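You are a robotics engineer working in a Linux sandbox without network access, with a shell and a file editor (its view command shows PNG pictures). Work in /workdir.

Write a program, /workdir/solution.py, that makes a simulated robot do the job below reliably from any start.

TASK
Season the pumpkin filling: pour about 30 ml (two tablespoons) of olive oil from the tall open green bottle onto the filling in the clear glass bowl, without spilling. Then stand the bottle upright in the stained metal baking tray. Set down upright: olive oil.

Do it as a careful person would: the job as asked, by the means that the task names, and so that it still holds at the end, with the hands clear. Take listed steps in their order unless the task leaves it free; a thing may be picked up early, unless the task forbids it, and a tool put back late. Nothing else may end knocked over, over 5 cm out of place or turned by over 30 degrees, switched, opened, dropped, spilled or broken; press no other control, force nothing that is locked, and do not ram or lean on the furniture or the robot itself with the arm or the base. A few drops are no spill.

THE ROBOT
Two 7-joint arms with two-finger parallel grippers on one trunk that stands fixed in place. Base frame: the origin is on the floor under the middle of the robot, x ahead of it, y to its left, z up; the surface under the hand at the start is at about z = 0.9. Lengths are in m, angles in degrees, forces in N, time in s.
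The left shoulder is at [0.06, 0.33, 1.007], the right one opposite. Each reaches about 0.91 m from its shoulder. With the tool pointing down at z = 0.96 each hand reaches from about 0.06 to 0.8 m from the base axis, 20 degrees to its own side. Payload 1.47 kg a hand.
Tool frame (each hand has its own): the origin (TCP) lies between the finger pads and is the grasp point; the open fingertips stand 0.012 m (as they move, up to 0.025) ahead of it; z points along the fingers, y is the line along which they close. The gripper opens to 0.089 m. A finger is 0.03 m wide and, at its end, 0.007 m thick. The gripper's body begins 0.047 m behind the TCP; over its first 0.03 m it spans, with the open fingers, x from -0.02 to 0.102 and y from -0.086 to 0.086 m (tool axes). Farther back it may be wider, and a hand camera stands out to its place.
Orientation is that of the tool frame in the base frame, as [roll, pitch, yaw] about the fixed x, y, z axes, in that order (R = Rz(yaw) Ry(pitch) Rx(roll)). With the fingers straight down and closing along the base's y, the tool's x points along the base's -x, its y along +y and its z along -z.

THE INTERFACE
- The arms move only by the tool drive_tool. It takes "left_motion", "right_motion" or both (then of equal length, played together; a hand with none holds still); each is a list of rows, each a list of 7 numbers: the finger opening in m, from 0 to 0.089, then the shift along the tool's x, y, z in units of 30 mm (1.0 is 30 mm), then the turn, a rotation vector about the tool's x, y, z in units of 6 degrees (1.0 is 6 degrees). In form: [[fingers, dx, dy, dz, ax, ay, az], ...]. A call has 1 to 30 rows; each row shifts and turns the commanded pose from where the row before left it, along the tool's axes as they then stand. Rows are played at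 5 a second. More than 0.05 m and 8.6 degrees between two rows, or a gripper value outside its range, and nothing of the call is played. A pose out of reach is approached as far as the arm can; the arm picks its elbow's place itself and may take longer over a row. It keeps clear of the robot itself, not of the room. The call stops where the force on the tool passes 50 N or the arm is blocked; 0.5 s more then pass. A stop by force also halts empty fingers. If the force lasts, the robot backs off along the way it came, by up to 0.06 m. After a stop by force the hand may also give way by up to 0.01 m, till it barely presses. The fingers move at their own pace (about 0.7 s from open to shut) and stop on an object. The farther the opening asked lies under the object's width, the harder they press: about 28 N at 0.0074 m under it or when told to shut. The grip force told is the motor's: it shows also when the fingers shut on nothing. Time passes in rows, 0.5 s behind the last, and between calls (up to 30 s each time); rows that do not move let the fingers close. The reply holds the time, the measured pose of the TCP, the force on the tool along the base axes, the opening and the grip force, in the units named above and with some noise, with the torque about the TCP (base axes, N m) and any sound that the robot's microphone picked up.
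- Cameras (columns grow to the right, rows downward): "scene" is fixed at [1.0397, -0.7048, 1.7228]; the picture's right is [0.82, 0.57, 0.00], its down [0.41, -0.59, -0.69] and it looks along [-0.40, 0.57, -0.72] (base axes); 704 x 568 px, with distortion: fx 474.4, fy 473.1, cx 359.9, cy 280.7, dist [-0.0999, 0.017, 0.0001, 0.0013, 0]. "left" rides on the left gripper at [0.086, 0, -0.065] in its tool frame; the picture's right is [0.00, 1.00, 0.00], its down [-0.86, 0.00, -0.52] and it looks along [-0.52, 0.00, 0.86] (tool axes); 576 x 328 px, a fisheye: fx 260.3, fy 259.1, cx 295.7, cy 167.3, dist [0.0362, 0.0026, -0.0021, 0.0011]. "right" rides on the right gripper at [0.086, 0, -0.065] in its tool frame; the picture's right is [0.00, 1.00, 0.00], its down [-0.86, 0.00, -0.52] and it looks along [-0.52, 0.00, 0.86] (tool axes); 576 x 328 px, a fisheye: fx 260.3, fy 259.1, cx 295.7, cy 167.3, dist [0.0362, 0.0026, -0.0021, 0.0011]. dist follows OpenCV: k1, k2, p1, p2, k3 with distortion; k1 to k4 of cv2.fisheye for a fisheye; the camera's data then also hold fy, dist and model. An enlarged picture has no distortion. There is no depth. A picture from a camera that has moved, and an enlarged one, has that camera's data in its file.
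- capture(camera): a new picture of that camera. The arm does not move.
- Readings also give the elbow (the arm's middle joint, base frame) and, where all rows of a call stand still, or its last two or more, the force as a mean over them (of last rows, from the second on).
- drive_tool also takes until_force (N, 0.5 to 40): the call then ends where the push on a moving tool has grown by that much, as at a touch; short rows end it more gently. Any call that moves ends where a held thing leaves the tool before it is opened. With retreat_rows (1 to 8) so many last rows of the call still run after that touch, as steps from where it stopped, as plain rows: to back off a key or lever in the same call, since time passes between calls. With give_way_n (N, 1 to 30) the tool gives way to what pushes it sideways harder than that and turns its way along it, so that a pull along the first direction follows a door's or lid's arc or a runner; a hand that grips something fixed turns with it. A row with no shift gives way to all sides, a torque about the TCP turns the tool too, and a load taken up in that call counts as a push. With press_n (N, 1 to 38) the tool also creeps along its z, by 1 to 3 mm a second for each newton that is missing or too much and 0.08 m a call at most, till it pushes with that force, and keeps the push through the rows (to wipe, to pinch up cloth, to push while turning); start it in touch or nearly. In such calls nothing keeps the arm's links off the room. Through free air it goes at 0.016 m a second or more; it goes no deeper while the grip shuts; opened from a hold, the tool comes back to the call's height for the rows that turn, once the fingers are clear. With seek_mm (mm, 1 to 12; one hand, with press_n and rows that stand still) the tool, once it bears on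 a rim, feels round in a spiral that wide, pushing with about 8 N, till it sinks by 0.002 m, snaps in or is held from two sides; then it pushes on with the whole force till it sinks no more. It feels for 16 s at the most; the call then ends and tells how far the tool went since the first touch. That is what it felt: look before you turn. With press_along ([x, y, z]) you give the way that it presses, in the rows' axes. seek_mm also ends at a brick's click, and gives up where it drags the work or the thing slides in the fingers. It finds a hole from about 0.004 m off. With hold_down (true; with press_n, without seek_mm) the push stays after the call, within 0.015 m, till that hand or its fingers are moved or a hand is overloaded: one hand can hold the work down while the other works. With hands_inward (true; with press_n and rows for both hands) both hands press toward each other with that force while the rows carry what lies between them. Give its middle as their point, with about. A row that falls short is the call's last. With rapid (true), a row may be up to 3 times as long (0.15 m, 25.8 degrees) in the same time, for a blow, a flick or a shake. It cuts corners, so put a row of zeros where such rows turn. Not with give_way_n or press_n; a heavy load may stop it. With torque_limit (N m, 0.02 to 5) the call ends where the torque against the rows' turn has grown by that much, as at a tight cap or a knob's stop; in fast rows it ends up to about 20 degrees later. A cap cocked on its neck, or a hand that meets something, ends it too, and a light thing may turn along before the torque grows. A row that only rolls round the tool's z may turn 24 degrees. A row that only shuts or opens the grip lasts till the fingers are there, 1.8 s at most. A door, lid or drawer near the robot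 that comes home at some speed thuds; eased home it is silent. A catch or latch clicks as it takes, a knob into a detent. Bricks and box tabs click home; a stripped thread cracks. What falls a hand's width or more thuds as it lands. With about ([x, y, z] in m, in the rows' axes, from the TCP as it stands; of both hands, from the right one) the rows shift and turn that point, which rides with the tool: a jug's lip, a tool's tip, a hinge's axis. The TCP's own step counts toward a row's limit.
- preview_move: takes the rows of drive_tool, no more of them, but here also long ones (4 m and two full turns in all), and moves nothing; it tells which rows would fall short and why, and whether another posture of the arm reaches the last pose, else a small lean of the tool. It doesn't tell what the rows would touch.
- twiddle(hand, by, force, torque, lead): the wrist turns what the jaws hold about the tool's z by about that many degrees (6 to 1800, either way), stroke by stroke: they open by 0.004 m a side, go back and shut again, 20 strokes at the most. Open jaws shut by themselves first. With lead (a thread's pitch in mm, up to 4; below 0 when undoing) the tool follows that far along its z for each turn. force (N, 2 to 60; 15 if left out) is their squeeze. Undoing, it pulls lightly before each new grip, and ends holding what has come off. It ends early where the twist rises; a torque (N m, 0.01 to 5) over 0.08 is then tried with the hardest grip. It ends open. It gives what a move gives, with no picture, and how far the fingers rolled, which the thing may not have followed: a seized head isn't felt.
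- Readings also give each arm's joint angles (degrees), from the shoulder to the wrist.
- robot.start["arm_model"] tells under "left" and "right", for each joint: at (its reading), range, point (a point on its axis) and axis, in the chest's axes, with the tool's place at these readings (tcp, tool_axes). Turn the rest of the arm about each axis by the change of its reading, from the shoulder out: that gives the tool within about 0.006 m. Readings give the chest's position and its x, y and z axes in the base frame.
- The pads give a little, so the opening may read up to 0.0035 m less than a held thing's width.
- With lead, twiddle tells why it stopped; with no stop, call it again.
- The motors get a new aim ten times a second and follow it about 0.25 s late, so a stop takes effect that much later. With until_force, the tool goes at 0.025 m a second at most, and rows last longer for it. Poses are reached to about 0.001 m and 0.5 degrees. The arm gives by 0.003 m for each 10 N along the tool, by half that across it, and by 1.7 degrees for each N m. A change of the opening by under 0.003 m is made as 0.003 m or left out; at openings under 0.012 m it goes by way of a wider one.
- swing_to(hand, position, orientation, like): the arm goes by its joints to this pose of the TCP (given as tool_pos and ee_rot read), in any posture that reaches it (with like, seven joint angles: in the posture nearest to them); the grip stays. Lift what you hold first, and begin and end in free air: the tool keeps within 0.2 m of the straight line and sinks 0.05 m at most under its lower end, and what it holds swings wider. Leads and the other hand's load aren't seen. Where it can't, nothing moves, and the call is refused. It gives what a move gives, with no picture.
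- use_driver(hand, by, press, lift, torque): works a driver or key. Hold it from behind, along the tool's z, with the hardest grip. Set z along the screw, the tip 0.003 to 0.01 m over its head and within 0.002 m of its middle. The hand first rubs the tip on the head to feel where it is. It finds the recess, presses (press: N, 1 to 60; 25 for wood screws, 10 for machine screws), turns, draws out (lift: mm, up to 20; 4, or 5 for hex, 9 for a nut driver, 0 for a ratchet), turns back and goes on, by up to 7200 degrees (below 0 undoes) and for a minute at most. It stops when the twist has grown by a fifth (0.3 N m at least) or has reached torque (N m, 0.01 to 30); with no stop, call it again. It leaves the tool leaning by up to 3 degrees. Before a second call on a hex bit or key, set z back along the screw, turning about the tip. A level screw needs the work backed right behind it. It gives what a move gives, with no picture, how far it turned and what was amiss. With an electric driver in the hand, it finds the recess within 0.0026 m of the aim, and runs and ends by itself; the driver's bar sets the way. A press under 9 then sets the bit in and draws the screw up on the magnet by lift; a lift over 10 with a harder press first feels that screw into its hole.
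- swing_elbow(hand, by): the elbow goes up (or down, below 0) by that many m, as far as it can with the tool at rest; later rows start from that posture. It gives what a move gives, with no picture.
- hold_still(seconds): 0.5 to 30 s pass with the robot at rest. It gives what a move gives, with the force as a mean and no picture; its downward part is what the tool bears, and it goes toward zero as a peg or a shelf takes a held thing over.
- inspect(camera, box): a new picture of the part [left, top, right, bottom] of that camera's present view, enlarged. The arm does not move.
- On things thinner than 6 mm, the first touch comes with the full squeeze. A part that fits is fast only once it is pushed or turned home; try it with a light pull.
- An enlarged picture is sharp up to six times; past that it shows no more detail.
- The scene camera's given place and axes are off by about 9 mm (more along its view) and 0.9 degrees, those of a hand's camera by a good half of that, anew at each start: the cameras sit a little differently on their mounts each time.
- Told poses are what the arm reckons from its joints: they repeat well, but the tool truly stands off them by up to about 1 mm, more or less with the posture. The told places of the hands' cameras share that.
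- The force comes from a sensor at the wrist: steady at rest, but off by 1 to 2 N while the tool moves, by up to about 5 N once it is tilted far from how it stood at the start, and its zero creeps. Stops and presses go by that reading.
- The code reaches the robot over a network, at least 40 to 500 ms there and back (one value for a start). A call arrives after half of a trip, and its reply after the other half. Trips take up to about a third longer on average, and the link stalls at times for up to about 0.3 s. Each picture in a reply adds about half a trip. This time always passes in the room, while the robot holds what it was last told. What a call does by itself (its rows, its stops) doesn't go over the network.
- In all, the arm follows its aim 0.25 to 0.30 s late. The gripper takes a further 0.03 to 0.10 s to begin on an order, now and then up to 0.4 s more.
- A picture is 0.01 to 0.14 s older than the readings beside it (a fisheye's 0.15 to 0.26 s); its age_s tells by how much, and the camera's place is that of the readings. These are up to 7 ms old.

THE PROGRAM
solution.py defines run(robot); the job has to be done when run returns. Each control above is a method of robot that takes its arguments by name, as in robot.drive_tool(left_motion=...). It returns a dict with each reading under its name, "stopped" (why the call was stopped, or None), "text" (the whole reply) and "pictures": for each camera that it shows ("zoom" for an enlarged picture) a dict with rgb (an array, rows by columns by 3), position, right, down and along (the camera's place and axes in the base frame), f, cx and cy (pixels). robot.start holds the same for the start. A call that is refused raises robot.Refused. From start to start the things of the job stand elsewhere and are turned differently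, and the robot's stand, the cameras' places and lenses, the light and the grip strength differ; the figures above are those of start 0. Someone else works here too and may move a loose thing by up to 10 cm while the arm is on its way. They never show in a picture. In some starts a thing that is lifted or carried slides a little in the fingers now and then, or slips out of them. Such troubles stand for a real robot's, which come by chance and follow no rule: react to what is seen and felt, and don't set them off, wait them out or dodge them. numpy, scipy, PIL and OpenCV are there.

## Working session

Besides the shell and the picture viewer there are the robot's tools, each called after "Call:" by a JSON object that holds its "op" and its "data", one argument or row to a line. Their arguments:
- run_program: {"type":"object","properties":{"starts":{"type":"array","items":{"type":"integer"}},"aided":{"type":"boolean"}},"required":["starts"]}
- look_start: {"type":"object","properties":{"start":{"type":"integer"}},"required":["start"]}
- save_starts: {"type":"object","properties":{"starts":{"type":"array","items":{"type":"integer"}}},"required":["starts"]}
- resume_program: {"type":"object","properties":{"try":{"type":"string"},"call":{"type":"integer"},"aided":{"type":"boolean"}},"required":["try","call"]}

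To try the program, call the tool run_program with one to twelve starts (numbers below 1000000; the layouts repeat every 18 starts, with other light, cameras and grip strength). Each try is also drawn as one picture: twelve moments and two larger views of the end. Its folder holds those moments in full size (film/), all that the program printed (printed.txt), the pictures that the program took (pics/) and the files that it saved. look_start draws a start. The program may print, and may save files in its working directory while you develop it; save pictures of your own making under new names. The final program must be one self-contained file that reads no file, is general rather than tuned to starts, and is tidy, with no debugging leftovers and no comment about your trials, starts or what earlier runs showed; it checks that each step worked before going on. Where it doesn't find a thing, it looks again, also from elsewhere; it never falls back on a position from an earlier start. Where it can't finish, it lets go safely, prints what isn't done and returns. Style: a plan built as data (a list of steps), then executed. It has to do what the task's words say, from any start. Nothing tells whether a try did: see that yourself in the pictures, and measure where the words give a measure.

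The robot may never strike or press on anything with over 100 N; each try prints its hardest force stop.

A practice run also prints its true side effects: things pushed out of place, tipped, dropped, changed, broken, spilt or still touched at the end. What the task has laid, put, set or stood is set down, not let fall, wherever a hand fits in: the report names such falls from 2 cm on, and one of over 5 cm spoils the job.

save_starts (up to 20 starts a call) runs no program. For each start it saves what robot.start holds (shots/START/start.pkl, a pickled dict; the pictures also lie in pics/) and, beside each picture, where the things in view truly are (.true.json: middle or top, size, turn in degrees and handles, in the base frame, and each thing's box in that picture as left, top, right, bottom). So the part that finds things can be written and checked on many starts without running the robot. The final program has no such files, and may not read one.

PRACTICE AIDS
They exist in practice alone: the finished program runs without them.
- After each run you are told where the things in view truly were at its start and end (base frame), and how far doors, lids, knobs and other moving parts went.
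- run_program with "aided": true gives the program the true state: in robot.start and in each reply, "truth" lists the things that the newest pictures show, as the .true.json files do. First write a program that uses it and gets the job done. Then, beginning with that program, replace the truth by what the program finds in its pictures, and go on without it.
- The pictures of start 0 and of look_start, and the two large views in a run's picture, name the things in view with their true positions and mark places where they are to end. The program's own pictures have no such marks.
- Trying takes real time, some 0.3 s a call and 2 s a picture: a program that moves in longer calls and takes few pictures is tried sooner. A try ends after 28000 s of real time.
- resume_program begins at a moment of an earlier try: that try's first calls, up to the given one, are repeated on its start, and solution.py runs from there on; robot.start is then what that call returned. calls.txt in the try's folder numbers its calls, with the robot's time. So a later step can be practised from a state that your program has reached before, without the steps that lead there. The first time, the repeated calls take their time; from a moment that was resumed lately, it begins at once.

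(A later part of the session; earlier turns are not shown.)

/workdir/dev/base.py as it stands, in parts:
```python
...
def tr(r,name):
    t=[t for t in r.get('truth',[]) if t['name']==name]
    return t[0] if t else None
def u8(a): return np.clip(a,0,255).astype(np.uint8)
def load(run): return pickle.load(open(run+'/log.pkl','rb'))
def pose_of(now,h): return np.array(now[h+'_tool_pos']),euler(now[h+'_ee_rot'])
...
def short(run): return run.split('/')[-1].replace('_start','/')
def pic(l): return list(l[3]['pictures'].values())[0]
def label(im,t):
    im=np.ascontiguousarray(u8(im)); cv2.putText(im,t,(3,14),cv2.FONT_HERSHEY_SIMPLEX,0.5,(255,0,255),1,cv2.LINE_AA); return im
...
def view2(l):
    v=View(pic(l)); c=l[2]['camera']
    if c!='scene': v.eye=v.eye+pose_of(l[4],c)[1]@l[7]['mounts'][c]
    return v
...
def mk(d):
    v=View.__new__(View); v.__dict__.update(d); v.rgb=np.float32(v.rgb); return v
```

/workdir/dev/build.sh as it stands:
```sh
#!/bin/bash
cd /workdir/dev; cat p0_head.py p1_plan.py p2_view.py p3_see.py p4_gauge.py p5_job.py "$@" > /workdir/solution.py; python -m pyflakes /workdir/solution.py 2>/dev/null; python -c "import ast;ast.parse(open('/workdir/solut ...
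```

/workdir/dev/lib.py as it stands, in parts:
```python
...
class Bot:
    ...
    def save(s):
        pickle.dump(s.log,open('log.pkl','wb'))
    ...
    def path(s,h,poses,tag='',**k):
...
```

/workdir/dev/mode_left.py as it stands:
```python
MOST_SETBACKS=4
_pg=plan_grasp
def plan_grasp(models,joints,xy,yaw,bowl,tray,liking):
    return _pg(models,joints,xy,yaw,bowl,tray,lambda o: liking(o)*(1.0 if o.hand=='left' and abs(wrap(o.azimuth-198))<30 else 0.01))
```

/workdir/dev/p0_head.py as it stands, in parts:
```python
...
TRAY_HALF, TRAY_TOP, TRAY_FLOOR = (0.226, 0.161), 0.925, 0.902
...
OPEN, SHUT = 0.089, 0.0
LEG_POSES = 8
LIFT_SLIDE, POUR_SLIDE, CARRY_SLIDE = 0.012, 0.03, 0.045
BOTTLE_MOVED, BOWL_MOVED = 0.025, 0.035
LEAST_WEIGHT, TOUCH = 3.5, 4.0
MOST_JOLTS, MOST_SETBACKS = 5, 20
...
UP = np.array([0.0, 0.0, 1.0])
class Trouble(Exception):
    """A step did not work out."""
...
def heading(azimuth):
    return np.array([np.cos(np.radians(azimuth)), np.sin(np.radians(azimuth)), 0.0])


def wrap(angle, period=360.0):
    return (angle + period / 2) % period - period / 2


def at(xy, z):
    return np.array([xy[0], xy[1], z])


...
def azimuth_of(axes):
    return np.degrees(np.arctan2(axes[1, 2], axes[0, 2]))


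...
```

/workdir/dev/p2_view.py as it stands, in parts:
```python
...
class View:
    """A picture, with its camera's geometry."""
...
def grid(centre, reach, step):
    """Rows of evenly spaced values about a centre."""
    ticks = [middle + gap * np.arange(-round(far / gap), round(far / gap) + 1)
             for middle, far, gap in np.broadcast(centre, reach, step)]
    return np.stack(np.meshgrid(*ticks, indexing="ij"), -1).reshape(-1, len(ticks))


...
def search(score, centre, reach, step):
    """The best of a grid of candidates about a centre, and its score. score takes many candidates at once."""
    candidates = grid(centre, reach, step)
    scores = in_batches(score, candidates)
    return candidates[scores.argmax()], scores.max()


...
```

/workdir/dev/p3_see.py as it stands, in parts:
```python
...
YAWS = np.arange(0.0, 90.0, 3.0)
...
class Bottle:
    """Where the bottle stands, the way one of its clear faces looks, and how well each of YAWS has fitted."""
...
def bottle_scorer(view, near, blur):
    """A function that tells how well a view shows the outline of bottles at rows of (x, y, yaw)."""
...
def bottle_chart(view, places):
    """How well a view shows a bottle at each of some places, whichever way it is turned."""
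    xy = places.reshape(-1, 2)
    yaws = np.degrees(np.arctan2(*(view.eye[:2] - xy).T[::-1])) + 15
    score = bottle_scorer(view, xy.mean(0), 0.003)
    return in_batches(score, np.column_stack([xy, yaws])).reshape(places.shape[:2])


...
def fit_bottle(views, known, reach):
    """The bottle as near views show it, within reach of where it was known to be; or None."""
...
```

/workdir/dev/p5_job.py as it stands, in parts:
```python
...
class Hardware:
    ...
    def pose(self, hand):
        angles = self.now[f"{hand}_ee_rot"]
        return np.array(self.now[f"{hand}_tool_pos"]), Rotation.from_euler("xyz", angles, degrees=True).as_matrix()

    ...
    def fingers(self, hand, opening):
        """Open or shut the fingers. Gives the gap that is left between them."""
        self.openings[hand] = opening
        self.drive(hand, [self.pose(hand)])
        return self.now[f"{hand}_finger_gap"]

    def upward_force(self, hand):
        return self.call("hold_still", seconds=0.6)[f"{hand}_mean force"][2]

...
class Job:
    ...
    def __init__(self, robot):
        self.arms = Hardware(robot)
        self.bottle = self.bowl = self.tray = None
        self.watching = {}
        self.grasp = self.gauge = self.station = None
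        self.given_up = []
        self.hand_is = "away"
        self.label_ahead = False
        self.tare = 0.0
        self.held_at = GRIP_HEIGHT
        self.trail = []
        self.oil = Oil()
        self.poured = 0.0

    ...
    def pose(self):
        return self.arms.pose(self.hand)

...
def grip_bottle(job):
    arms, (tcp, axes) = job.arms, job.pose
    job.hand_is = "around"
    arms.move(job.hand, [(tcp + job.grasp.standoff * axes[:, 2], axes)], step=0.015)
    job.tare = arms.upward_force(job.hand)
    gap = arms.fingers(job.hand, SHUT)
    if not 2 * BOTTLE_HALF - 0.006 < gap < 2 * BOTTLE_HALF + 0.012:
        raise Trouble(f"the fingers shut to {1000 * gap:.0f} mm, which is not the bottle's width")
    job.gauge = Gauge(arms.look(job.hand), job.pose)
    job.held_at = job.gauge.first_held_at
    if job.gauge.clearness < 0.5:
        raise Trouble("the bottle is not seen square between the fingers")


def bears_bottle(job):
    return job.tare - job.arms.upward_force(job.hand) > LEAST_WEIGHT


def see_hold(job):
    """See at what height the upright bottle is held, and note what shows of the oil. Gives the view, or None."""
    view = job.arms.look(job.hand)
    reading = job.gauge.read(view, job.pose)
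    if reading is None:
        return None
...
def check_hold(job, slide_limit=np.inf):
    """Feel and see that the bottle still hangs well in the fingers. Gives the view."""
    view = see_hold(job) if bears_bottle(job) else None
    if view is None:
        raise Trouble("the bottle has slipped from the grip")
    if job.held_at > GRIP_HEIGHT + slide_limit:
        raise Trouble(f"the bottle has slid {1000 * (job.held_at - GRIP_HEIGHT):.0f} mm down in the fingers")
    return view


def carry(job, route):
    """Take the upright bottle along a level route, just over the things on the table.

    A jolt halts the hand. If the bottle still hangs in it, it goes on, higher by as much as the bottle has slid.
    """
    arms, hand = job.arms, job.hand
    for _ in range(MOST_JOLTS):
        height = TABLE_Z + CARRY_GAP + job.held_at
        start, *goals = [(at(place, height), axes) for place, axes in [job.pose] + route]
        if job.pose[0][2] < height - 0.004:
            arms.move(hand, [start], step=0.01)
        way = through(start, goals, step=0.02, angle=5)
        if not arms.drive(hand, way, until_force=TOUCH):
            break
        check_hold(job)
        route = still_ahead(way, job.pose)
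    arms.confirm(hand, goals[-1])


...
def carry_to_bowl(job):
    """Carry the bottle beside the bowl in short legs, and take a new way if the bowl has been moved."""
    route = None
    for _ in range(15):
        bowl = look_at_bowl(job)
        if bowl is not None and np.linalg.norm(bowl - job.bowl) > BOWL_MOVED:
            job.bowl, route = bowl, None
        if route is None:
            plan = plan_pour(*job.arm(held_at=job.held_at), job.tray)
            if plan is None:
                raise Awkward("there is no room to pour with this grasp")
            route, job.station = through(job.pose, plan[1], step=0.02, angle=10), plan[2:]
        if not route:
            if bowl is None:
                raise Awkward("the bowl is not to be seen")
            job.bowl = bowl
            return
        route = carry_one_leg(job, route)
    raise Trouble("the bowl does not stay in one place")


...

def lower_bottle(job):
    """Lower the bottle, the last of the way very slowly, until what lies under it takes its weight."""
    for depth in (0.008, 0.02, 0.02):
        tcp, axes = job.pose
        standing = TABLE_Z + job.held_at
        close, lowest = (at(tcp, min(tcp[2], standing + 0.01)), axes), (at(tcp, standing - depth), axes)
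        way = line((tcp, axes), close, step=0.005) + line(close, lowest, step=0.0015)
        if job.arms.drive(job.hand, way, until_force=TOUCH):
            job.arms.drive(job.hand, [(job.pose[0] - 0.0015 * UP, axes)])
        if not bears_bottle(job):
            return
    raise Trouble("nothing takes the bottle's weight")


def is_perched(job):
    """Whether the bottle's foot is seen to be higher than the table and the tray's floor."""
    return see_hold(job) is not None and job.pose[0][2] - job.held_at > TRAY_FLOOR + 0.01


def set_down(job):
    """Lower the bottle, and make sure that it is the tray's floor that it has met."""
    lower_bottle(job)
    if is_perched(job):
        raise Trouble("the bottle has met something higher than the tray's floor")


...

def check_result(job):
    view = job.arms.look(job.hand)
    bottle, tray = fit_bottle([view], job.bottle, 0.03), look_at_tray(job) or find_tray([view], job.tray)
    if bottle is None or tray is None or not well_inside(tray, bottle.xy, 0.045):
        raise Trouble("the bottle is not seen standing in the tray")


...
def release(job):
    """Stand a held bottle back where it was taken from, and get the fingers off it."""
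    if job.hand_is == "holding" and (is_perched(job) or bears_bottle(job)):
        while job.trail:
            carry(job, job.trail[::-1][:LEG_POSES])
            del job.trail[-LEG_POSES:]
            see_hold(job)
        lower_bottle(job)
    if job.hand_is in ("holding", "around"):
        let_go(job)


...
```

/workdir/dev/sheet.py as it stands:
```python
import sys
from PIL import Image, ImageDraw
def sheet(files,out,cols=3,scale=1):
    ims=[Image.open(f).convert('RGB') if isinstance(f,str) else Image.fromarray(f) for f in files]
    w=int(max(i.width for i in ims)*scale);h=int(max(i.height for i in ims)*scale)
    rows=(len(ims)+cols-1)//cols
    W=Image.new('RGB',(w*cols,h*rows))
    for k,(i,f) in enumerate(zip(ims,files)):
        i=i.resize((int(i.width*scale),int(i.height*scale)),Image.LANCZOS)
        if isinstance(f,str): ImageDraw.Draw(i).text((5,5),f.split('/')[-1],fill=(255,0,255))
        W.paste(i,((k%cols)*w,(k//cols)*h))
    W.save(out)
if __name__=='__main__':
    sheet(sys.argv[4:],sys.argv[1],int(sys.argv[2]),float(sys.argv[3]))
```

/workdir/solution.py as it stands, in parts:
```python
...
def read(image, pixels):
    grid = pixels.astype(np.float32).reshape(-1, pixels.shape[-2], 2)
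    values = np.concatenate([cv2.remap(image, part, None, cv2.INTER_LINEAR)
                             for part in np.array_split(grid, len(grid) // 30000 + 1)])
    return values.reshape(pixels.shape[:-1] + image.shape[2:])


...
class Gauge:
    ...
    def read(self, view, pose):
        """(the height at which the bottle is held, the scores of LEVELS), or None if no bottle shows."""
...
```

View /tmp/a.png

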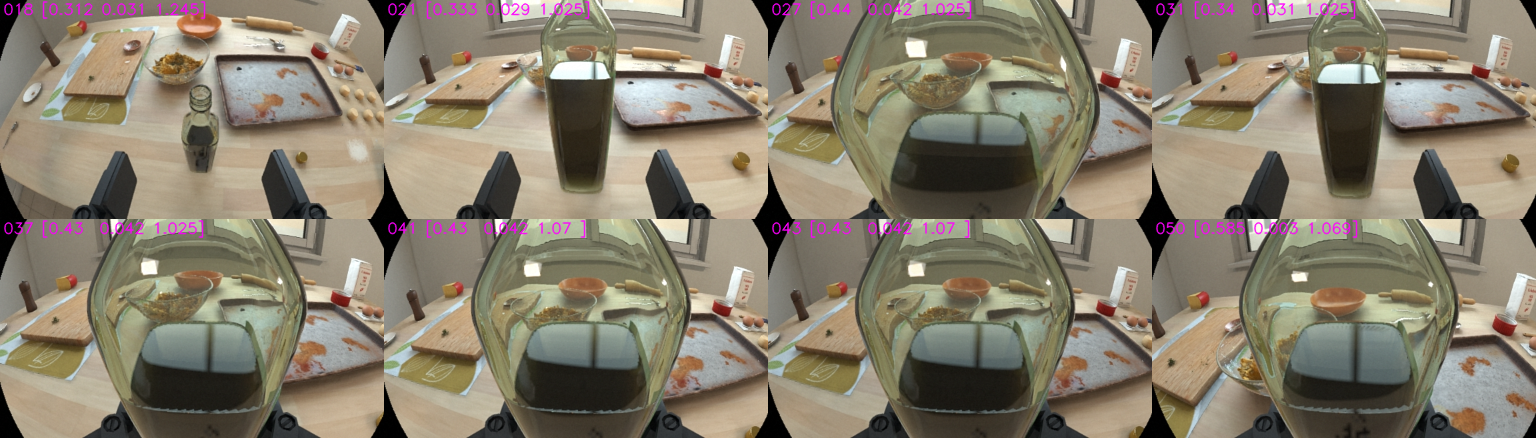

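```bash
cd /workdir/dev; sed -n 1,140p p3_see.py; cat > g6.py <<'E'
from base import *
L=load('/workdir/runs/029_start12001')
for i,l in enumerate(L[:32]):
    h=l[6] or 'right'
    print(i,l[0],l[1][:1],l[2].get('camera'),np.round(l[4][h+'_tool_pos'],4),np.round(1000*l[7]['mounts'][h],1),l[7]['bottle'] and (np.round(l[7]['bottle'][0],4),round(l[7]['bottle'][1],1)),l[5]['olive oil bottle']['centre'])
E
python g6.py
```

```text
# ---------------------------------------------------------------- finding things

GRID = 0.005
PLACES = np.stack(np.meshgrid(np.arange(0.1, 1.1, GRID), np.arange(-0.7, 0.55, GRID), indexing="ij"), -1)
YAWS = np.arange(0.0, 90.0, 3.0)
FOOT = rounded_square(BOTTLE_HALF - 0.0015, BOTTLE_CORNER - 0.0015, 0.008) + 0.003 * UP


@dataclass(frozen=True)
class Bottle:
    """Where the bottle stands, the way one of its clear faces looks, and how well each of YAWS has fitted."""
    xy: np.ndarray
    yaw: float = 0.0
    fits: np.ndarray = 0.0


def section(heights):
    """The bottle's sections are rounded squares: half the length of their flats, and the corners' radius."""
    share = np.interp(heights, SHOULDER_HEIGHTS, SHOULDER_WIDTHS)
    return np.array([share * (BOTTLE_HALF - BOTTLE_CORNER), NECK_RADIUS + share * (BOTTLE_CORNER - NECK_RADIUS)])


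def bottle_sides(eyes, upward):
    """The bottle's left and right edge at some heights, as seen from eyes; all in the bottle's own frame."""
    heights, side = np.stack([upward, upward[::-1]]), np.array([[-1.0], [1.0]])
    (flat, corner), taper = section(heights), (section(heights + 0.001) - section(heights - 0.001)) / 0.002
    x, y, z = eyes.T[:, :, None, None]
    normal = np.arctan2(y, x) + side * 1.2
    for _ in range(2):
        sign_x, sign_y = np.sign(np.cos(normal)), np.sign(np.sin(normal))
        to_x, to_y = x - sign_x * flat, y - sign_y * flat
        graze = corner + (z - heights) * (taper[1] + taper[0] * (sign_x * np.cos(normal) + sign_y * np.sin(normal)))
        normal = np.arctan2(to_y, to_x) + side * np.arccos(np.clip(graze / np.hypot(to_x, to_y), -1, 1))
    return np.stack([sign_x * flat + corner * np.cos(normal), sign_y * flat + corner * np.sin(normal),
                     np.broadcast_to(heights, normal.shape)], -1)


def bottle_scorer(view, near, blur):
    """A function that tells how well a view shows the outline of bottles at rows of (x, y, yaw)."""
    slopes = view.slopes(max(0.9, blur * view.focal[0] / np.linalg.norm(at(near, TABLE_Z + 0.1) - view.eye)))
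    upward = np.arange(0.01, 0.28, max(0.006, 4 * blur))

    def score(rows):
        axes = Rotation.from_euler("z", rows[:, 2], degrees=True).as_matrix().transpose(0, 2, 1)
        bottoms = np.column_stack([rows[:, :2], np.full(len(rows), TABLE_Z)])
        eyes = np.einsum("nij,nj->ni", axes, view.eye - bottoms)
        sides = evidence(view.edges(slopes, bottoms[:, None, None] + bottle_sides(eyes, upward) @ axes[:, None]), 0.4)
        foot = evidence(view.edges(slopes, bottoms[:, None] + FOOT @ axes), 0.0)
        facing = eyes[:, :2] @ FOOT[:, :2].T > 0.2 * BOTTLE_HALF * np.linalg.norm(eyes[:, :2], axis=1, keepdims=True)
        return 0.7 * sides.mean((1, 2)) + 0.3 * (foot * facing).sum(1) / np.maximum(facing.sum(1), 1)

    return score


def bottle_chart(view, places):
    """How well a view shows a bottle at each of some places, whichever way it is turned."""
    xy = places.reshape(-1, 2)
    yaws = np.degrees(np.arctan2(*(view.eye[:2] - xy).T[::-1])) + 15
    score = bottle_scorer(view, xy.mean(0), 0.003)
    return in_batches(score, np.column_stack([xy, yaws])).reshape(places.shape[:2])


def agreed_place(views, charts):
    """The index of the place that the views' charts agree on, allowing for the cameras' errors, and its scores."""
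    lenient = np.dstack([0.8 * cv2.dilate(chart, np.ones((5, 5) if view.fisheye else (9, 9))) + 0.2 * chart
                         for view, chart in zip(views, charts)])
    index = np.unravel_index(lenient.sum(2).argmax(), lenient.shape[:2])
    return index, lenient[index]


def spot_bottle(views):
    """Where on the table the views come nearest to showing the bottle."""
    places = PLACES[:160, 30:220]
    return Bottle(places[agreed_place(views, [bottle_chart(view, places) for view in views])[0]])


def fit_bottle(views, known, reach):
    """The bottle as near views show it, within reach of where it was known to be; or None."""
    fitted = []
    for view in views:
        offsets = grid(np.zeros(2), reach, 0.004)
        chart = bottle_chart(view, known.xy + offsets[None])[0] + 0.05 * (np.linalg.norm(offsets, axis=1) < 0.02)
        rough = known.xy + offsets[chart.argmax()]
        rough, _ = search(bottle_scorer(view, rough, 0.0015), [*rough, 0.0], (0.01, 0.01, 40), (0.002, 0.002, 10))
        score = bottle_scorer(view, rough[:2], 0.0007)
        fitted.append([search(score, [*rough[:2], yaw], (0.004, 0.004, 0), 0.001) for yaw in YAWS])
    scores = np.array([[score for _, score in row] for row in fitted])
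    fits = known.fits + scores.sum(0)
    best = gaussian_filter1d(fits, 1.0, mode="wrap").argmax()
    sure = [row[best][0][:2] for row in fitted if row[best][1] > 0.4]
    return Bottle(np.mean(sure, axis=0), known.yaw + wrap(YAWS[best] - known.yaw, 90), fits) if sure else None


def face_clear_side(views, bottle):
    """The bottle with its yaw on a clear face: print shows as changes of brightness from line to line."""
    patch = grid(np.array([0.09, 0.0]), (0.05, 0.014), 0.001).reshape(101, -1, 2)
    printed = 0.0
    for view, quarter in itertools.product(views, range(4)):
        normal = heading(bottle.yaw + 90 * quarter)
        face = at(bottle.xy, TABLE_Z) + BOTTLE_HALF * normal + patch @ [UP, np.cross(UP, normal)]
        facing = normal @ unit(at(view.eye - face.mean((0, 1)), 0))
        brightness = cv2.GaussianBlur(np.log(view.sample(view.rgb, face).sum(2) + 30), (0, 0), 1.0)
        lines = np.percentile(np.abs(brightness[3:] - brightness[:-3]), 80)
        printed += max(facing - 0.3, 0) * np.tanh(np.log(lines / 0.1 + 1e-6)) * (-1) ** quarter
    return replace(bottle, yaw=bottle.yaw + 90 * (printed > 0))


def top_view(view, height):
    """The logarithm of the colours over PLACES at a height, less their usual value; zero where the picture ends."""
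    colours = view.sample(view.rgb, np.dstack([PLACES, np.full(PLACES.shape[:2], height)]))
    shown = cv2.erode(np.uint8(colours.sum(2) > 6), np.ones((3, 3))) > 0
    logs = np.log(colours + 8)
    return (logs - np.median(logs[shown], axis=0)) * shown[..., None] if shown.any() else 0 * logs


def filling_chart(view):
    """How much each of PLACES looks like the middle of a heap of rough, yellow filling."""
    red, green, blue = np.moveaxis(top_view(view, FILLING_Z), 2, 0)
    yellow = np.clip([(green - blue) / 0.5, 1 + (red - green) / 0.1, 2 - (red - green) / 0.25], 0, 1).prod(0)
    rough = np.clip(cv2.GaussianBlur(np.abs(green - cv2.GaussianBlur(green, (0, 0), 1.5)), (0, 0), 1.5) / 0.06, 0, 1)
    disc = np.float32(np.linalg.norm(grid([0, 0], 0.07, GRID), axis=1).reshape(29, 29) < 0.07)
    return cv2.filter2D(np.float32(yellow * rough), -1, disc / disc.sum(), borderType=cv2.BORDER_CONSTANT)


def spot_filling(views):
    """Where on the table the views come nearest to showing the filling."""
    return PLACES[agreed_place(views, [filling_chart(view) for view in views])[0]]


def fit_rim(view, guess):
    """The middle of the glass bowl's rim, a thin line in the picture, near a guess; and how much it stands out."""
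    slopes, places = view.slopes(0.6), grid(guess, 0.06, 0.002)
    ring = BOWL_RADIUS * np.array([heading(angle) for angle in range(0, 360, 4)]) + BOWL_TOP * UP

    def score(rows):
        pixels = view.project(np.pad(rows, ((0, 0), (0, 1)))[:, None] + ring)
        along = np.gradient(pixels, axis=1)
        along /= np.linalg.norm(along, axis=2, keepdims=True) + 1e-9
0 drive_tool ['look_over_table'] None [ 0.2739 -0.3795  1.2814] [0. 0. 0.] None [0.428, 0.041, 1.044]
1 drive_tool ['look_over_table'] None [ 0.2723 -0.383   1.2809] [0. 0. 0.] None [0.428, 0.041, 1.044]
2 drive_tool ['look_over_table'] None [ 0.2722 -0.383   1.2811] [0. 0. 0.] None [0.428, 0.041, 1.044]
3 capture ['look_over_table'] scene [ 0.2722 -0.383   1.2811] [0. 0. 0.] None [0.428, 0.041, 1.044]
4 capture ['look_over_table'] right [ 0.2722 -0.383   1.2811] [0. 0. 0.] None [0.428, 0.041, 1.044]
5 capture ['look_over_table'] left [ 0.2722 -0.383   1.2811] [ 1.2 -1.   3.8] None [0.428, 0.041, 1.044]
6 inspect ['look_over_table'] right [ 0.2722 -0.383   1.2811] [ 1.2 -1.   3.8] None [0.428, 0.041, 1.044]
7 inspect ['look_over_table'] left [ 0.2722 -0.383   1.2811] [ 1.2 -1.   3.8] None [0.428, 0.041, 1.044]
8 inspect ['look_over_table'] right [ 0.2722 -0.383   1.2811] [ 1.2 -1.   3.8] None [0.428, 0.041, 1.044]
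9 inspect ['look_over_table'] left [ 0.2722 -0.383   1.2811] [ 1.2 -1.   3.8] None [0.428, 0.041, 1.044]
10 swing_to ['reach_over_bottle'] None [ 0.3413 -0.3014  1.1629] [ 1.2 -1.   3.8] (array([0.4315, 0.0455]), np.float64(6.0)) [0.428, 0.041, 1.044]
11 swing_to ['reach_over_bottle'] None [ 0.3891 -0.1919  1.1587] [ 1.2 -1.   3.8] (array([0.4315, 0.0455]), np.float64(6.0)) [0.428, 0.041, 1.044]
12 swing_to ['reach_over_bottle'] None [0.3119 0.0333 1.2451] [ 1.2 -1.   3.8] (array([0.4315, 0.0455]), np.float64(6.0)) [0.428, 0.041, 1.044]
13 capture ['line_up'] right [0.3119 0.0333 1.2451] [ 1.2 -1.   3.8] (array([0.4315, 0.0455]), np.float64(6.0)) [0.428, 0.041, 1.044]
14 drive_tool ['line_up'] None [0.3349 0.0298 1.0247] [ 1.4 -2.2  3.4] (array([0.4335, 0.0405]), np.float64(6.0)) [0.428, 0.041, 1.044]
15 capture ['line_up'] right [0.3349 0.0298 1.0247] [ 1.4 -2.2  3.4] (array([0.4335, 0.0405]), np.float64(6.0)) [0.428, 0.041, 1.044]
16 drive_tool ['line_up'] None [0.3423 0.0316 1.0252] [ 0.8 -2.   4.4] (array([0.4415, 0.0415]), np.float64(6.0)) [0.428, 0.041, 1.044]
17 drive_tool ['grip_bottle'] None [0.4425 0.0419 1.0259] [ 0.8 -2.   4.4] (array([0.4415, 0.0415]), np.float64(6.0)) [0.428, 0.041, 1.044]
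18 hold_still ['grip_bottle'] None [0.4421 0.0419 1.0259] [ 0.8 -2.   4.4] (array([0.4415, 0.0415]), np.float64(6.0)) [0.428, 0.041, 1.044]
19 drive_tool ['grip_bottle'] None [0.442  0.0424 1.026 ] [ 0.8 -2.   4.4] (array([0.4415, 0.0415]), np.float64(6.0)) [0.428, 0.041, 1.044]
20 capture ['grip_bottle'] right [0.442  0.0424 1.026 ] [ 0.8 -2.   4.4] (array([0.4415, 0.0415]), np.float64(6.0)) [0.428, 0.041, 1.044]
21 drive_tool ['let_go'] None [0.4421 0.0422 1.0259] [ 0.8 -2.   4.4] (array([0.4415, 0.0415]), np.float64(6.0)) [0.428, 0.041, 1.044]
22 drive_tool ['let_go'] None [0.3421 0.0316 1.0255] [ 0.8 -2.   4.4] (array([0.4421, 0.0422]), np.float64(6.1)) [0.428, 0.041, 1.044]
23 capture ['line_up'] right [0.3421 0.0316 1.0255] [ 0.8 -2.   4.4] (array([0.4421, 0.0422]), np.float64(6.1)) [0.428, 0.041, 1.044]
24 drive_tool ['line_up'] None [0.3306 0.0308 1.0254] [ 1.2 -1.6  3.8] (array([0.4301, 0.0422]), np.float64(6.0)) [0.428, 0.041, 1.044]
25 drive_tool ['grip_bottle'] None [0.4311 0.042  1.0253] [ 1.2 -1.6  3.8] (array([0.4301, 0.0422]), np.float64(6.0)) [0.428, 0.041, 1.044]
26 hold_still ['grip_bottle'] None [0.4308 0.0418 1.0251] [ 1.2 -1.6  3.8] (array([0.4301, 0.0422]), np.float64(6.0)) [0.428, 0.041, 1.044]
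27 drive_tool ['grip_bottle'] None [0.4308 0.0414 1.0254] [ 1.2 -1.6  3.8] (array([0.4301, 0.0422]), np.float64(6.0)) [0.428, 0.041, 1.044]
28 capture ['grip_bottle'] right [0.4308 0.0414 1.0254] [ 1.2 -1.6  3.8] (array([0.4301, 0.0422]), np.float64(6.0)) [0.428, 0.041, 1.044]
29 drive_tool ['lift_bottle'] None [0.431  0.0418 1.0701] [ 1.2 -1.6  3.8] (array([0.4301, 0.0422]), np.float64(6.0)) [0.428, 0.041, 1.089]
30 hold_still ['lift_bottle'] None [0.4308 0.042  1.0698] [ 1.2 -1.6  3.8] (array([0.4301, 0.0422]), np.float64(6.0)) [0.428, 0.042, 1.088]
31 capture ['lift_bottle'] right [0.4308 0.042  1.0698] [ 1.2 -1.6  3.8] (array([0.4301, 0.0422]), np.float64(6.0)) [0.428, 0.042, 1.088]
```

```bash
cd /workdir/dev; cat > g7.py <<'E'
from base import *
from multiprocessing import Pool
def one(run):
    L=load(run); out=[]
    if len(L[0])<8: return []
    for i,l in enumerate(L[:-1]):
        if l[0]=='capture' and l[1][:1]==['line_up'] and l[2]['camera']==l[6] and tr(l[3],'olive oil bottle'):
            h=l[6]; p,R=pose_of(l[4],h); t=tr(l[3],'olive oil bottle'); nxt=L[i+1]
            v=View(pic(l)); v.eye=v.eye+R@nxt[7]['mounts'][h]
            d=dict(v.__dict__); d['rgb']=u8(d['rgb'])
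            out.append(dict(run=short(run),i=i,view=d,pose=(p,R),true=np.array(t['centre'][:2]),yaw=t['yaw'],known=l[7]['bottle'],got=nxt[7]['bottle'],low=p[2]<1.1))
    return out
if __name__=='__main__':
    rs=[r for r in sorted(glob.glob('/workdir/runs/0*_start*')) if os.path.exists(r+'/log.pkl') and int(r.split('/')[-1][:3])>=9 and not r.split('/')[-1].startswith('020')]
    with Pool(2) as p: rows=sum(p.map(one,rs),[])
    pickle.dump(rows,open('lineup.pkl','wb'))
    for low in (False,True):
        E=[]
        for r in rows:
            if r['low']!=low or r['got'] is None: continue
            z=heading(azimuth_of(r['pose'][1])); e=at(r['got'][0]-r['true'],0)
            E.append((1000*e@z,1000*e@np.cross(UP,z),wrap(r['got'][1]-r['yaw'],90),r['run'],r['i']))
        A=np.array([e[:3] for e in E]); print(low,len(A)); print(np.percentile(A,[0,2,10,50,90,98,100],axis=0).round(1).T)
        print([(round(e[0]),round(e[1]),round(e[2]),e[3],e[4]) for e in sorted(E,key=lambda e:-abs(e[0]))[:8]])
E
timeout 560 python g7.py
```

```text
False 102
[[-91.3 -28.6  -0.8   2.4   6.2  76.9  89. ]
 [-93.4 -70.1  -3.6   0.    2.6  77.3  85.9]
 [ -9.   -5.   -3.   -1.    2.    4.    4. ]]
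[(-91, -30, 0, '012/113', 10), (89, 17, -3, '012/116', 10), (87, 39, 2, '019/135', 11), (77, 41, -2, '019/104', 12), (-76, -47, 0, '012/114', 10), (71, -52, -1, '012/117', 10), (57, -70, -2, '012/115', 10), (36, 80, 2, '019/57', 11)]
True 132
[[-1.5 -1.1 -0.3  1.5  4.4 13.6 14.9]
 [-2.5 -1.9 -1.5  0.   1.5  2.3  3. ]
 [-9.  -6.4 -4.   0.   2.9  6.4 10. ]]
[(15, 0, 0, '010/56', 65), (15, 0, 0, '010/56', 67), (14, 0, 0, '010/55', 68), (13, -1, 4, '029/12001', 15), (9, 1, -2, '016/154', 13), (9, 0, 1, '017/135', 22), (7, -1, 0, '011/107', 13), (6, -2, -6, '010/54', 70)]
```

```bash
cd /workdir/dev; cat > g8.py <<'E'
from base import *
rows=pickle.load(open('lineup.pkl','rb'))
pick=[('010/56',65),('010/55',68),('029/12001',15),('029/12001',23),('016/154',13),('017/135',22),('011/107',13)]
ims=[]
for r in rows:
    if (r['run'],r['i']) not in pick: continue
    v=mk(r['view']); z=heading(azimuth_of(r['pose'][1]))[:2]; y=np.array([-z[1],z[0]])
    print(r['run'],r['i'],'standoff',round((r['true']-r['pose'][0][:2])@z,3))
    for blur in (0.003,0.0015,0.0007):
        sc=bottle_scorer(v,r['true'],blur); prof=[]
        for d in np.arange(-6,22,2):
            c=np.array([[*(r['true']+z*d/1000+y*s/1000),r['yaw']+dy] for s in np.arange(-3,3.1,0.5) for dy in(-4,0,4)])
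            prof.append(sc(c).max())
        print('  ',blur,' '.join(f'{100*p:3.0f}' for p in prof))
    b=fit_bottle([v],Bottle(r['known'][0],r['known'][1]),0.12); print('   now',np.round(1000*(b.xy-r['true'])@z,1))
    im=u8(v.rgb).copy(); im=cv2.resize(im[:,170:430],None,fx=1.5,fy=1.5,interpolation=cv2.INTER_CUBIC); ims.append(label(im,r['run']))
ims.append(ims[0]*0)
Image.fromarray(np.vstack([np.hstack(ims[:4]),np.hstack(ims[4:8])])).save('/tmp/a.png')
E
python g8.py
```

```text
010/55 68 standoff 0.099
   0.003  43  48  52  55  59  64  68  72  76  78  78  79  79  79
   0.0015  32  33  34  35  39  46  52  60  67  74  74  69  66  69
   0.0007  27  27  28  28  28  29  31  39  50  61  66  58  53  56
   now 13.7
010/56 65 standoff 0.099
   0.003  36  42  48  53  60  67  73  78  82  84  85  85  85  84
   0.0015  28  30  33  35  38  44  53  64  73  80  84  84  83  80
   0.0007  22  24  26  27  30  32  34  37  51  64  74  74  71  65
   now 14.9
011/107 13 standoff 0.099
   0.003  68  72  75  76  78  79  79  79  79  78  77  76  74  71
   0.0015  50  59  67  70  70  70  73  74  72  69  67  65  61  56
   0.0007  34  41  54  61  57  58  61  59  55  50  45  41  40  37
   now 6.6
016/154 13 standoff 0.096
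   0.003  62  67  71  73  76  76  76  75  74  72  71  68  65  62
   0.0015  49  54  61  68  70  72  70  67  63  59  58  59  60  57
   0.0007  30  36  44  53  59  58  58  54  49  45  42  43  42  42
   now 12.8
017/135 22 standoff 0.073
   0.003  41  47  52  57  61  62  66  69  73  75  75  74  72  71
   0.0015  35  37  41  50  56  60  61  63  64  63  62  60  58  56
   0.0007  27  29  32  38  45  49  49  51  51  47  43  43  40  40
   now 8.7
029/12001 15 standoff 0.094
   0.003  61  66  71  75  76  77  77  77  78  78  77  75  75  74
   0.0015  47  53  61  69  72  70  64  64  68  69  69  68  66  64
   0.0007  29  35  42  52  59  58  51  49  51  51  51  49  47  45
   now 16.8
029/12001 23 standoff 0.086
   0.003  63  68  72  75  77  77  76  76  76  75  74  75  75  75
   0.0015  48  54  62  69  72  69  63  63  66  67  66  65  63  61
   0.0007  30  36  43  53  60  55  50  48  49  49  46  45  45  41
   now 2.2
```

View /tmp/a.png

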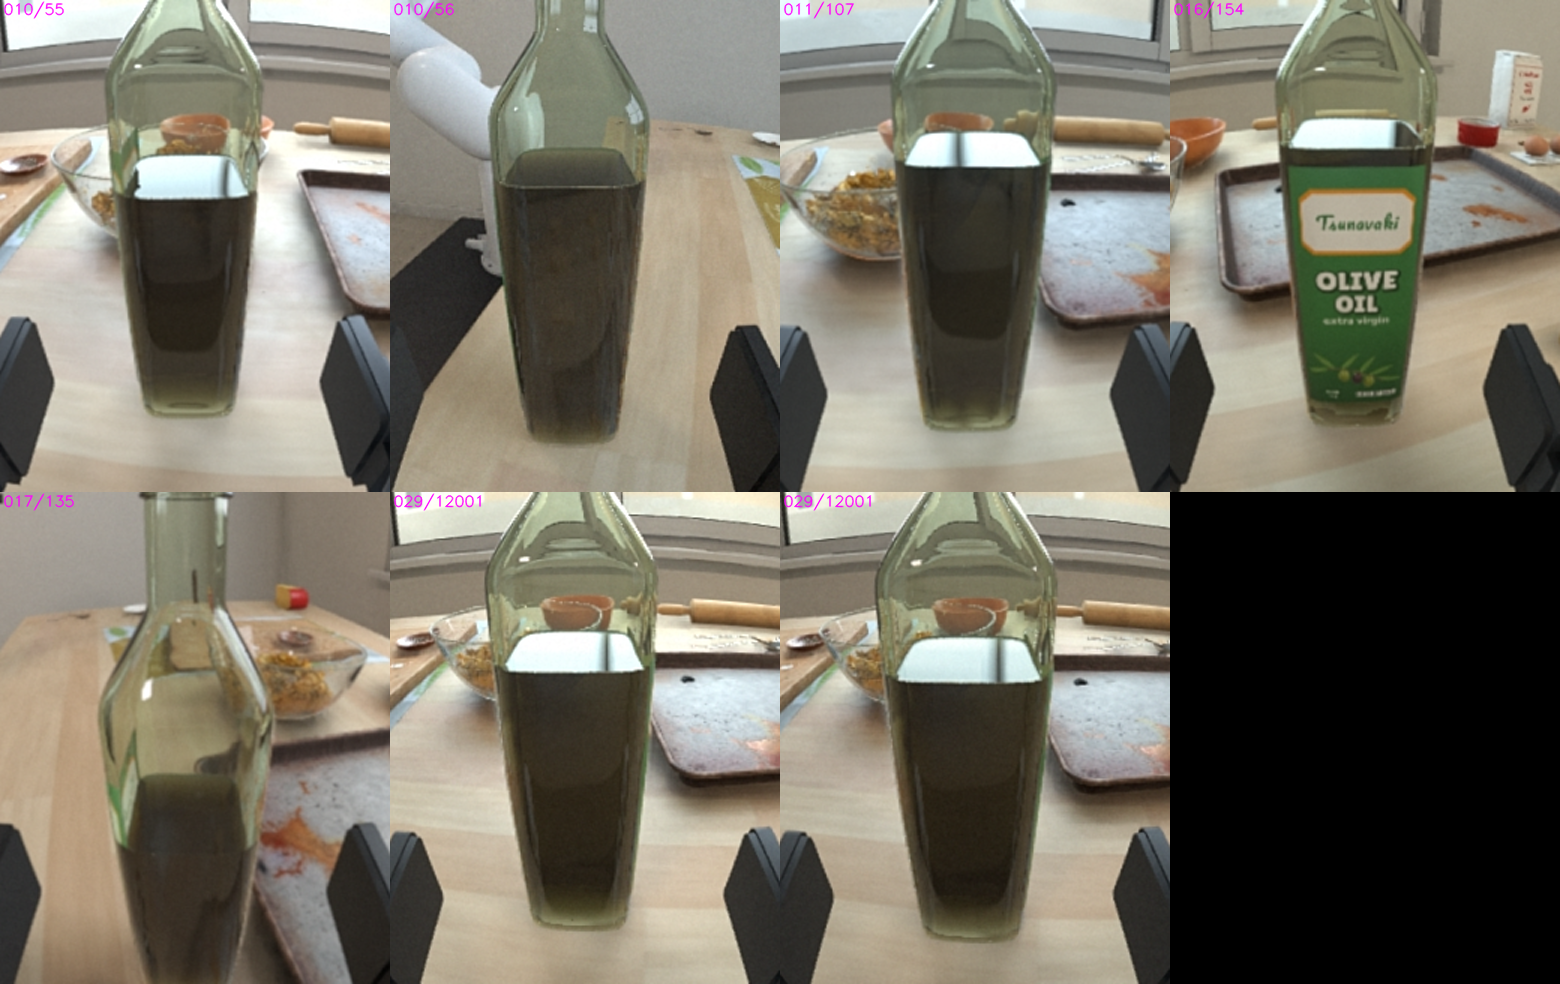

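```bash
cd /workdir/dev; cat > g9.py <<'E'
from base import *
from multiprocessing import Pool
rows=[r for r in pickle.load(open('lineup.pkl','rb')) if not r['run'].startswith(('010','009'))]
def fit2(views, known, reach, W, near):
    fitted = []
    for view in views:
        offsets = grid(np.zeros(2), reach, 0.004)
        chart = bottle_chart(view, known.xy + offsets[None])[0] + 0.05 * (np.linalg.norm(offsets, axis=1) < 0.02)
        rough = known.xy + offsets[chart.argmax()]
        s=bottle_scorer(view, rough, 0.0015)
        rough, _ = search(lambda r:s(r)-near*np.linalg.norm(r[:,:2]-view.eye[:2],axis=1), [*rough, 0.0], (W, W, 40), (0.002, 0.002, 10))
        score = bottle_scorer(view, rough[:2], 0.0007)
        fitted.append([search(score, [*rough[:2], yaw], (0.004, 0.004, 0), 0.001) for yaw in YAWS])
    scores = np.array([[score for _, score in row] for row in fitted])
    fits = known.fits + scores.sum(0)
    best = gaussian_filter1d(fits, 1.0, mode="wrap").argmax()
    sure = [row[best][0][:2] for row in fitted if row[best][1] > 0.4]
    return Bottle(np.mean(sure, axis=0), known.yaw + wrap(YAWS[best] - known.yaw, 90), fits) if sure else None
V=[(0.01,0),(0.02,0),(0.02,3)]
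def one(r):
    v=mk(r['view']); z=heading(azimuth_of(r['pose'][1])); out=[]
    for W,near in V:
        t=time.time(); b=fit2([v],Bottle(r['known'][0],r['known'][1]),0.12,W,near)
        e=at(b.xy-r['true'],0) if b else np.full(3,np.nan)
        out.append((1000*e@z,1000*e@np.cross(UP,z),wrap(b.yaw-r['yaw'],90) if b else np.nan,time.time()-t))
    return out
if __name__=='__main__':
    with Pool(2) as p: R=np.array(p.map(one,rows))
    low=np.array([r['low'] for r in rows])
    for m in (~low,low):
        for k,vv in enumerate(V):
            A=R[m,k]; print(vv,len(A),'none',np.isnan(A[:,0]).sum(),'t',A[:,3].mean().round(2)); print(np.nanpercentile(A[:,:3],[0,2,10,50,90,98,100],axis=0).round(1).T)
E
timeout 570 python g9.py
```

```text
(0.01, 0) 78 none 7 t 0.14
[[ -1.8  -1.3  -0.1   2.5   6.5  26.8  38.4]
 [-22.6 -15.5  -2.    0.2   2.3   3.6  20.7]
 [-33.  -24.4  -9.    0.    5.   10.2  34. ]]
(0.02, 0) 78 none 7 t 0.2
[[ -2.3  -1.7  -0.4   2.2   5.9  26.5  38.4]
 [-14.9 -11.1  -1.9   0.3   2.3   3.6  20.7]
 [-19.  -10.2  -7.    0.    5.   15.2  34. ]]
(0.02, 3) 78 none 7 t 0.2
[[ -2.3  -1.7  -0.4   2.2   5.2   7.   27.8]
 [-12.9  -6.1  -1.7   0.3   2.3   3.6  20.7]
 [-11.   -9.   -7.    0.    5.   10.2  18. ]]
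(0.01, 0) 98 none 0 t 0.14
[[ -2.6  -1.6  -0.4   1.5   3.6   9.   16.8]
 [ -2.5  -2.3  -1.8   0.2   1.9   2.3   3.7]
 [-35.  -13.8  -6.3  -0.5   4.   10.5  22. ]]
(0.02, 0) 98 none 0 t 0.2
[[ -2.6  -1.6  -0.4   1.5   3.6   9.   16.8]
 [ -2.5  -2.3  -1.8   0.2   1.9   2.3   3.7]
 [-35.  -13.8  -6.3  -0.5   4.   10.5  22. ]]
(0.02, 3) 98 none 0 t 0.2
[[ -2.6  -1.6  -0.4   1.5   3.3   5.    8.7]
 [ -2.5  -2.3  -1.8   0.1   1.9   2.3   3.7]
 [-14.  -13.1  -6.3   0.    4.   10.5  22. ]]
```

```bash
cd /workdir/dev; sed -i 's/^V=.*/V=[(0.01,3),(0.016,3),(0.016,5),(0.02,5),(0.02,8)]/' g9.py; sed -i "s/if not r\['run'\].startswith(('010','009'))/if not r['run'].startswith(('010','009')) and np.linalg.norm(r['known'][0]-r['true'])<0.03/" g9.py; timeout 570 python g9.py
```

```text
(0.01, 3) 66 none 6 t 0.13
[[ -1.8  -1.4  -0.3   2.1   5.2   6.5   7.4]
 [ -3.3  -2.5  -1.5   0.4   1.9   3.3   3.5]
 [-11.   -9.   -7.    0.    5.    8.5  11. ]]
(0.016, 3) 66 none 6 t 0.16
[[ -1.8  -1.4  -0.3   2.1   5.2   6.5   7.4]
 [ -3.3  -2.5  -1.5   0.4   1.9   3.3   3.5]
 [-11.   -9.   -7.    0.    5.    8.5  11. ]]
(0.016, 5) 66 none 6 t 0.15
[[ -1.8  -1.4  -0.3   2.1   5.2   6.5   7.4]
 [ -3.3  -2.5  -1.5   0.4   1.9   3.3   3.5]
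 [-11.   -9.   -7.    0.    5.    8.5  11. ]]
(0.02, 5) 66 none 6 t 0.18
[[ -1.8  -1.4  -0.3   2.1   5.2   6.5   7.4]
 [ -3.3  -2.5  -1.5   0.4   1.9   3.3   3.5]
 [-11.   -9.   -7.    0.    5.    8.5  11. ]]
(0.02, 8) 66 none 6 t 0.18
[[ -1.8  -1.4  -0.3   2.1   5.    6.4   7.4]
 [ -3.3  -2.5  -1.5   0.4   1.9   3.3   3.5]
 [-11.   -9.   -7.    0.    5.1   8.5  11. ]]
(0.01, 3) 98 none 0 t 0.13
[[ -2.6  -1.6  -0.4   1.5   3.3   5.    8.7]
 [ -2.5  -2.3  -1.8   0.1   1.9   2.3   3.7]
 [-14.  -13.1  -6.3   0.    4.   10.5  22. ]]
(0.016, 3) 98 none 0 t 0.16
[[ -2.6  -1.6  -0.4   1.5   3.3   5.    8.7]
 [ -2.5  -2.3  -1.8   0.1   1.9   2.3   3.7]
 [-14.  -13.1  -6.3   0.    4.   10.5  22. ]]
(0.016, 5) 98 none 0 t 0.16
[[ -2.6  -1.7  -0.5   1.5   3.2   4.1   8.7]
 [ -2.5  -2.3  -1.7   0.1   1.9   2.3   2.5]
 [-14.   -9.2  -5.   -0.5   3.3   9.1  18. ]]
(0.02, 5) 98 none 0 t 0.19
[[ -2.6  -1.7  -0.5   1.5   3.2   4.1   8.7]
 [ -2.5  -2.3  -1.7   0.1   1.9   2.3   2.5]
 [-14.   -9.2  -5.   -0.5   3.3   9.1  18. ]]
(0.02, 8) 98 none 0 t 0.19
[[ -2.6  -1.7  -0.5   1.4   3.1   3.7   8.7]
 [ -3.4  -2.5  -1.7   0.2   1.9   2.3   2.5]
 [-14.   -9.2  -5.    0.    4.    9.1  18. ]]
```

```bash
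cd /workdir/dev; cp p3_see.py old_p3c.txt; cp p5_job.py old_p5c.txt; python - <<'E'
def sub(p,a,b):
    assert p.count(a)==1,(p.count(a),a); return p.replace(a,b)
p=open('p3_see.py').read()
old=p[p.index('def fit_bottle(views, known, reach):'):p.index('    scores = np.array([[score for _, score in row] for row in fitted])')]
new='''def fit_each_yaw(view, near, reach):
    """For each of YAWS, the (x, y, yaw) within reach of a place that fits a view best, and its score."""
    offsets = grid(np.zeros(2), reach, 0.004)
    chart = bottle_chart(view, near + offsets[None])[0] + 0.05 * (np.linalg.norm(offsets, axis=1) < 0.02)
    rough = near + offsets[chart.argmax()]
    broad, fine = bottle_scorer(view, rough, 0.0015), bottle_scorer(view, rough, 0.0007)

    def outermost(rows):  # The oil's edge looks like the outline of a bottle that stands farther off.
        return broad(rows) - 5.0 * np.linalg.norm(rows[:, :2] - view.eye[:2], axis=1)

    rough, _ = search(outermost, [*rough, 0.0], (0.016, 0.016, 40), (0.002, 0.002, 10))
    return [search(fine, [*rough[:2], yaw], (0.004, 0.004, 0), 0.001) for yaw in YAWS]


def fit_bottle(views, known, reach):
    """The bottle as near views show it, within reach of where it was known to be; or None."""
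    fitted = [fit_each_yaw(view, known.xy, reach) for view in views]
'''
p=sub(p,old,new); open('p3_see.py','w').write(p)

p=open('p0_head.py').read()
p=sub(p,'LEAST_WEIGHT, TOUCH = 3.5, 4.0','BOTTLE_WEIGHT, TOUCH = 7.0, 4.0'); open('p0_head.py','w').write(p)

p=open('p5_job.py').read()
p=sub(p,'        self.tare = 0.0\n','        self.laden = 0.0\n')
p=sub(p,'    job.tare = arms.upward_force(job.hand)\n','    job.laden = arms.upward_force(job.hand) - BOTTLE_WEIGHT\n')
p=sub(p,'''def bears_bottle(job):
    return job.tare - job.arms.upward_force(job.hand) > LEAST_WEIGHT
''','''def bears_bottle(job):
    """Whether the force on the hand is still nearly what it was when the bottle last hung in it."""
    return job.arms.upward_force(job.hand) < job.laden + BOTTLE_WEIGHT / 2


def is_aloft(job):
    """Whether the bottle's foot, as last seen, is higher than the table and the tray's floor."""
    return job.pose[0][2] - job.held_at > TRAY_FLOOR + 0.01
''')
p=sub(p,'''    """Feel and see that the bottle still hangs well in the fingers. Gives the view."""
    view = see_hold(job) if bears_bottle(job) else None
    if view is None:
        raise Trouble("the bottle has slipped from the grip")
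''','''    """See that the bottle still hangs well in the fingers, and note how that feels. Gives the view."""
    force, view = job.arms.upward_force(job.hand), see_hold(job)
    if view is None or not is_aloft(job):
        raise Trouble("the bottle has slipped from the grip")
    job.laden = force  # The sensor's zero shifts by as much as the bottle's weight as the hand turns.
''')
p=sub(p,'''    """Lower the bottle, the last of the way very slowly, until what lies under it takes its weight."""
''','''    """Lower the bottle, the last of the way very slowly, until what lies under it takes its weight."""
    job.laden = job.arms.upward_force(job.hand)
''')
p=sub(p,p[p.index('def is_perched(job):'):p.index('def set_down(job):')],'')
p=sub(p,'''    lower_bottle(job)
    if is_perched(job):
''','''    lower_bottle(job)
    if see_hold(job) and is_aloft(job):
''')
p=sub(p,'''(is_perched(job) or bears_bottle(job)):''','''((see_hold(job) and is_aloft(job)) or bears_bottle(job)):''')
open('p5_job.py','w').write(p)
E
./build.sh; awk 'length>120' ../solution.py; cp good_v4.py ../solution.py
cat > g10.py <<'E'
from base import *
from multiprocessing import Pool
new_fit=fit_bottle
src=open('old_p3c.txt').read(); exec(src[src.index('def fit_bottle('):src.index('def face_clear_side')].replace('def fit_bottle','def old_fit'))
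def one(run):
    L=load(run); out=[]
    if len(L[0])<8: return []
    t=None
    z=[(i,l) for i,l in enumerate(L[:10]) if l[0]=='inspect'][:2]
    t=L[9][5].get('olive oil bottle')
    if t and len(z)==2:
        vs=[view2(l) for i,l in z]; true=np.array(t['centre'][:2]); k=Bottle(true+[0.006,-0.005])
        out.append(('zoom',short(run),[(np.linalg.norm(b.xy-true)*1000,wrap(b.yaw-t['yaw'],90)) if b else (np.nan,np.nan) for b in (f(vs,k,0.03) for f in(old_fit,new_fit))]))
    for i,l in enumerate(L):
        if l[0]=='capture' and l[1][:1]==['check_result'] and l[2]['camera']==l[6]:
            t=tr(l[3],'olive oil bottle')
            if not t: continue
            true=np.array(t['centre'][:2]); k=Bottle(*l[7]['bottle'])
            out.append(('end',short(run),[(np.linalg.norm(b.xy-true)*1000,wrap(b.yaw-t['yaw'],90)) if b else (np.nan,np.nan) for b in (f([view2(l)],k,0.03) for f in(old_fit,new_fit))]))
    return out
if __name__=='__main__':
    rs=[r for r in sorted(glob.glob('/workdir/runs/0*_start*')) if os.path.exists(r+'/log.pkl') and int(r.split('/')[-1][:3])>=11]
    with Pool(2) as p: rows=sum(p.map(one,rs),[])
    for kind in('zoom','end'):
        A=np.array([r[2] for r in rows if r[0]==kind]); print(kind,len(A),np.isnan(A[:,:,0]).sum(0))
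        for k in(0,1): print(np.nanpercentile(np.abs(A[:,k]),[50,90,98,100],axis=0).round(1).T)
E
timeout 560 python g10.py
```

```text
1392 /workdir/solution.py
zoom 77 [0 0]
[[ 3.8  6.7 13.3 17.1]
 [ 2.   4.   7.4  9. ]]
[[ 3.4  6.7 10.6 13.3]
 [ 2.   4.   6.  12. ]]
end 57 [0 0]
[[ 4.5  7.5 12.7 13.5]
 [ 6.  15.8 26.9 33. ]]
[[ 4.   6.3  8.7  9.5]
 [ 6.  12.4 22.8 26. ]]
```

```bash
cd /workdir/dev; python - <<'E'
p=open('p5_job.py').read()
assert p.count('step=0.02, angle=10')==2 and p.count('step=0.02, angle=5')==1
p=p.replace('step=0.02, angle=10','**CARRY_SPACING').replace('step=0.02, angle=5','**CARRY_SPACING')
open('p5_job.py','w').write(p)
p=open('p0_head.py').read()
p=p.replace('LEG_POSES = 8\n','CARRY_SPACING, LEG_POSES = {"step": 0.02, "angle": 5.0}, 8\n')
open('p0_head.py','w').write(p)
E
./build.sh aid2.py mode_left.py
```

```text
1430 /workdir/solution.py
```

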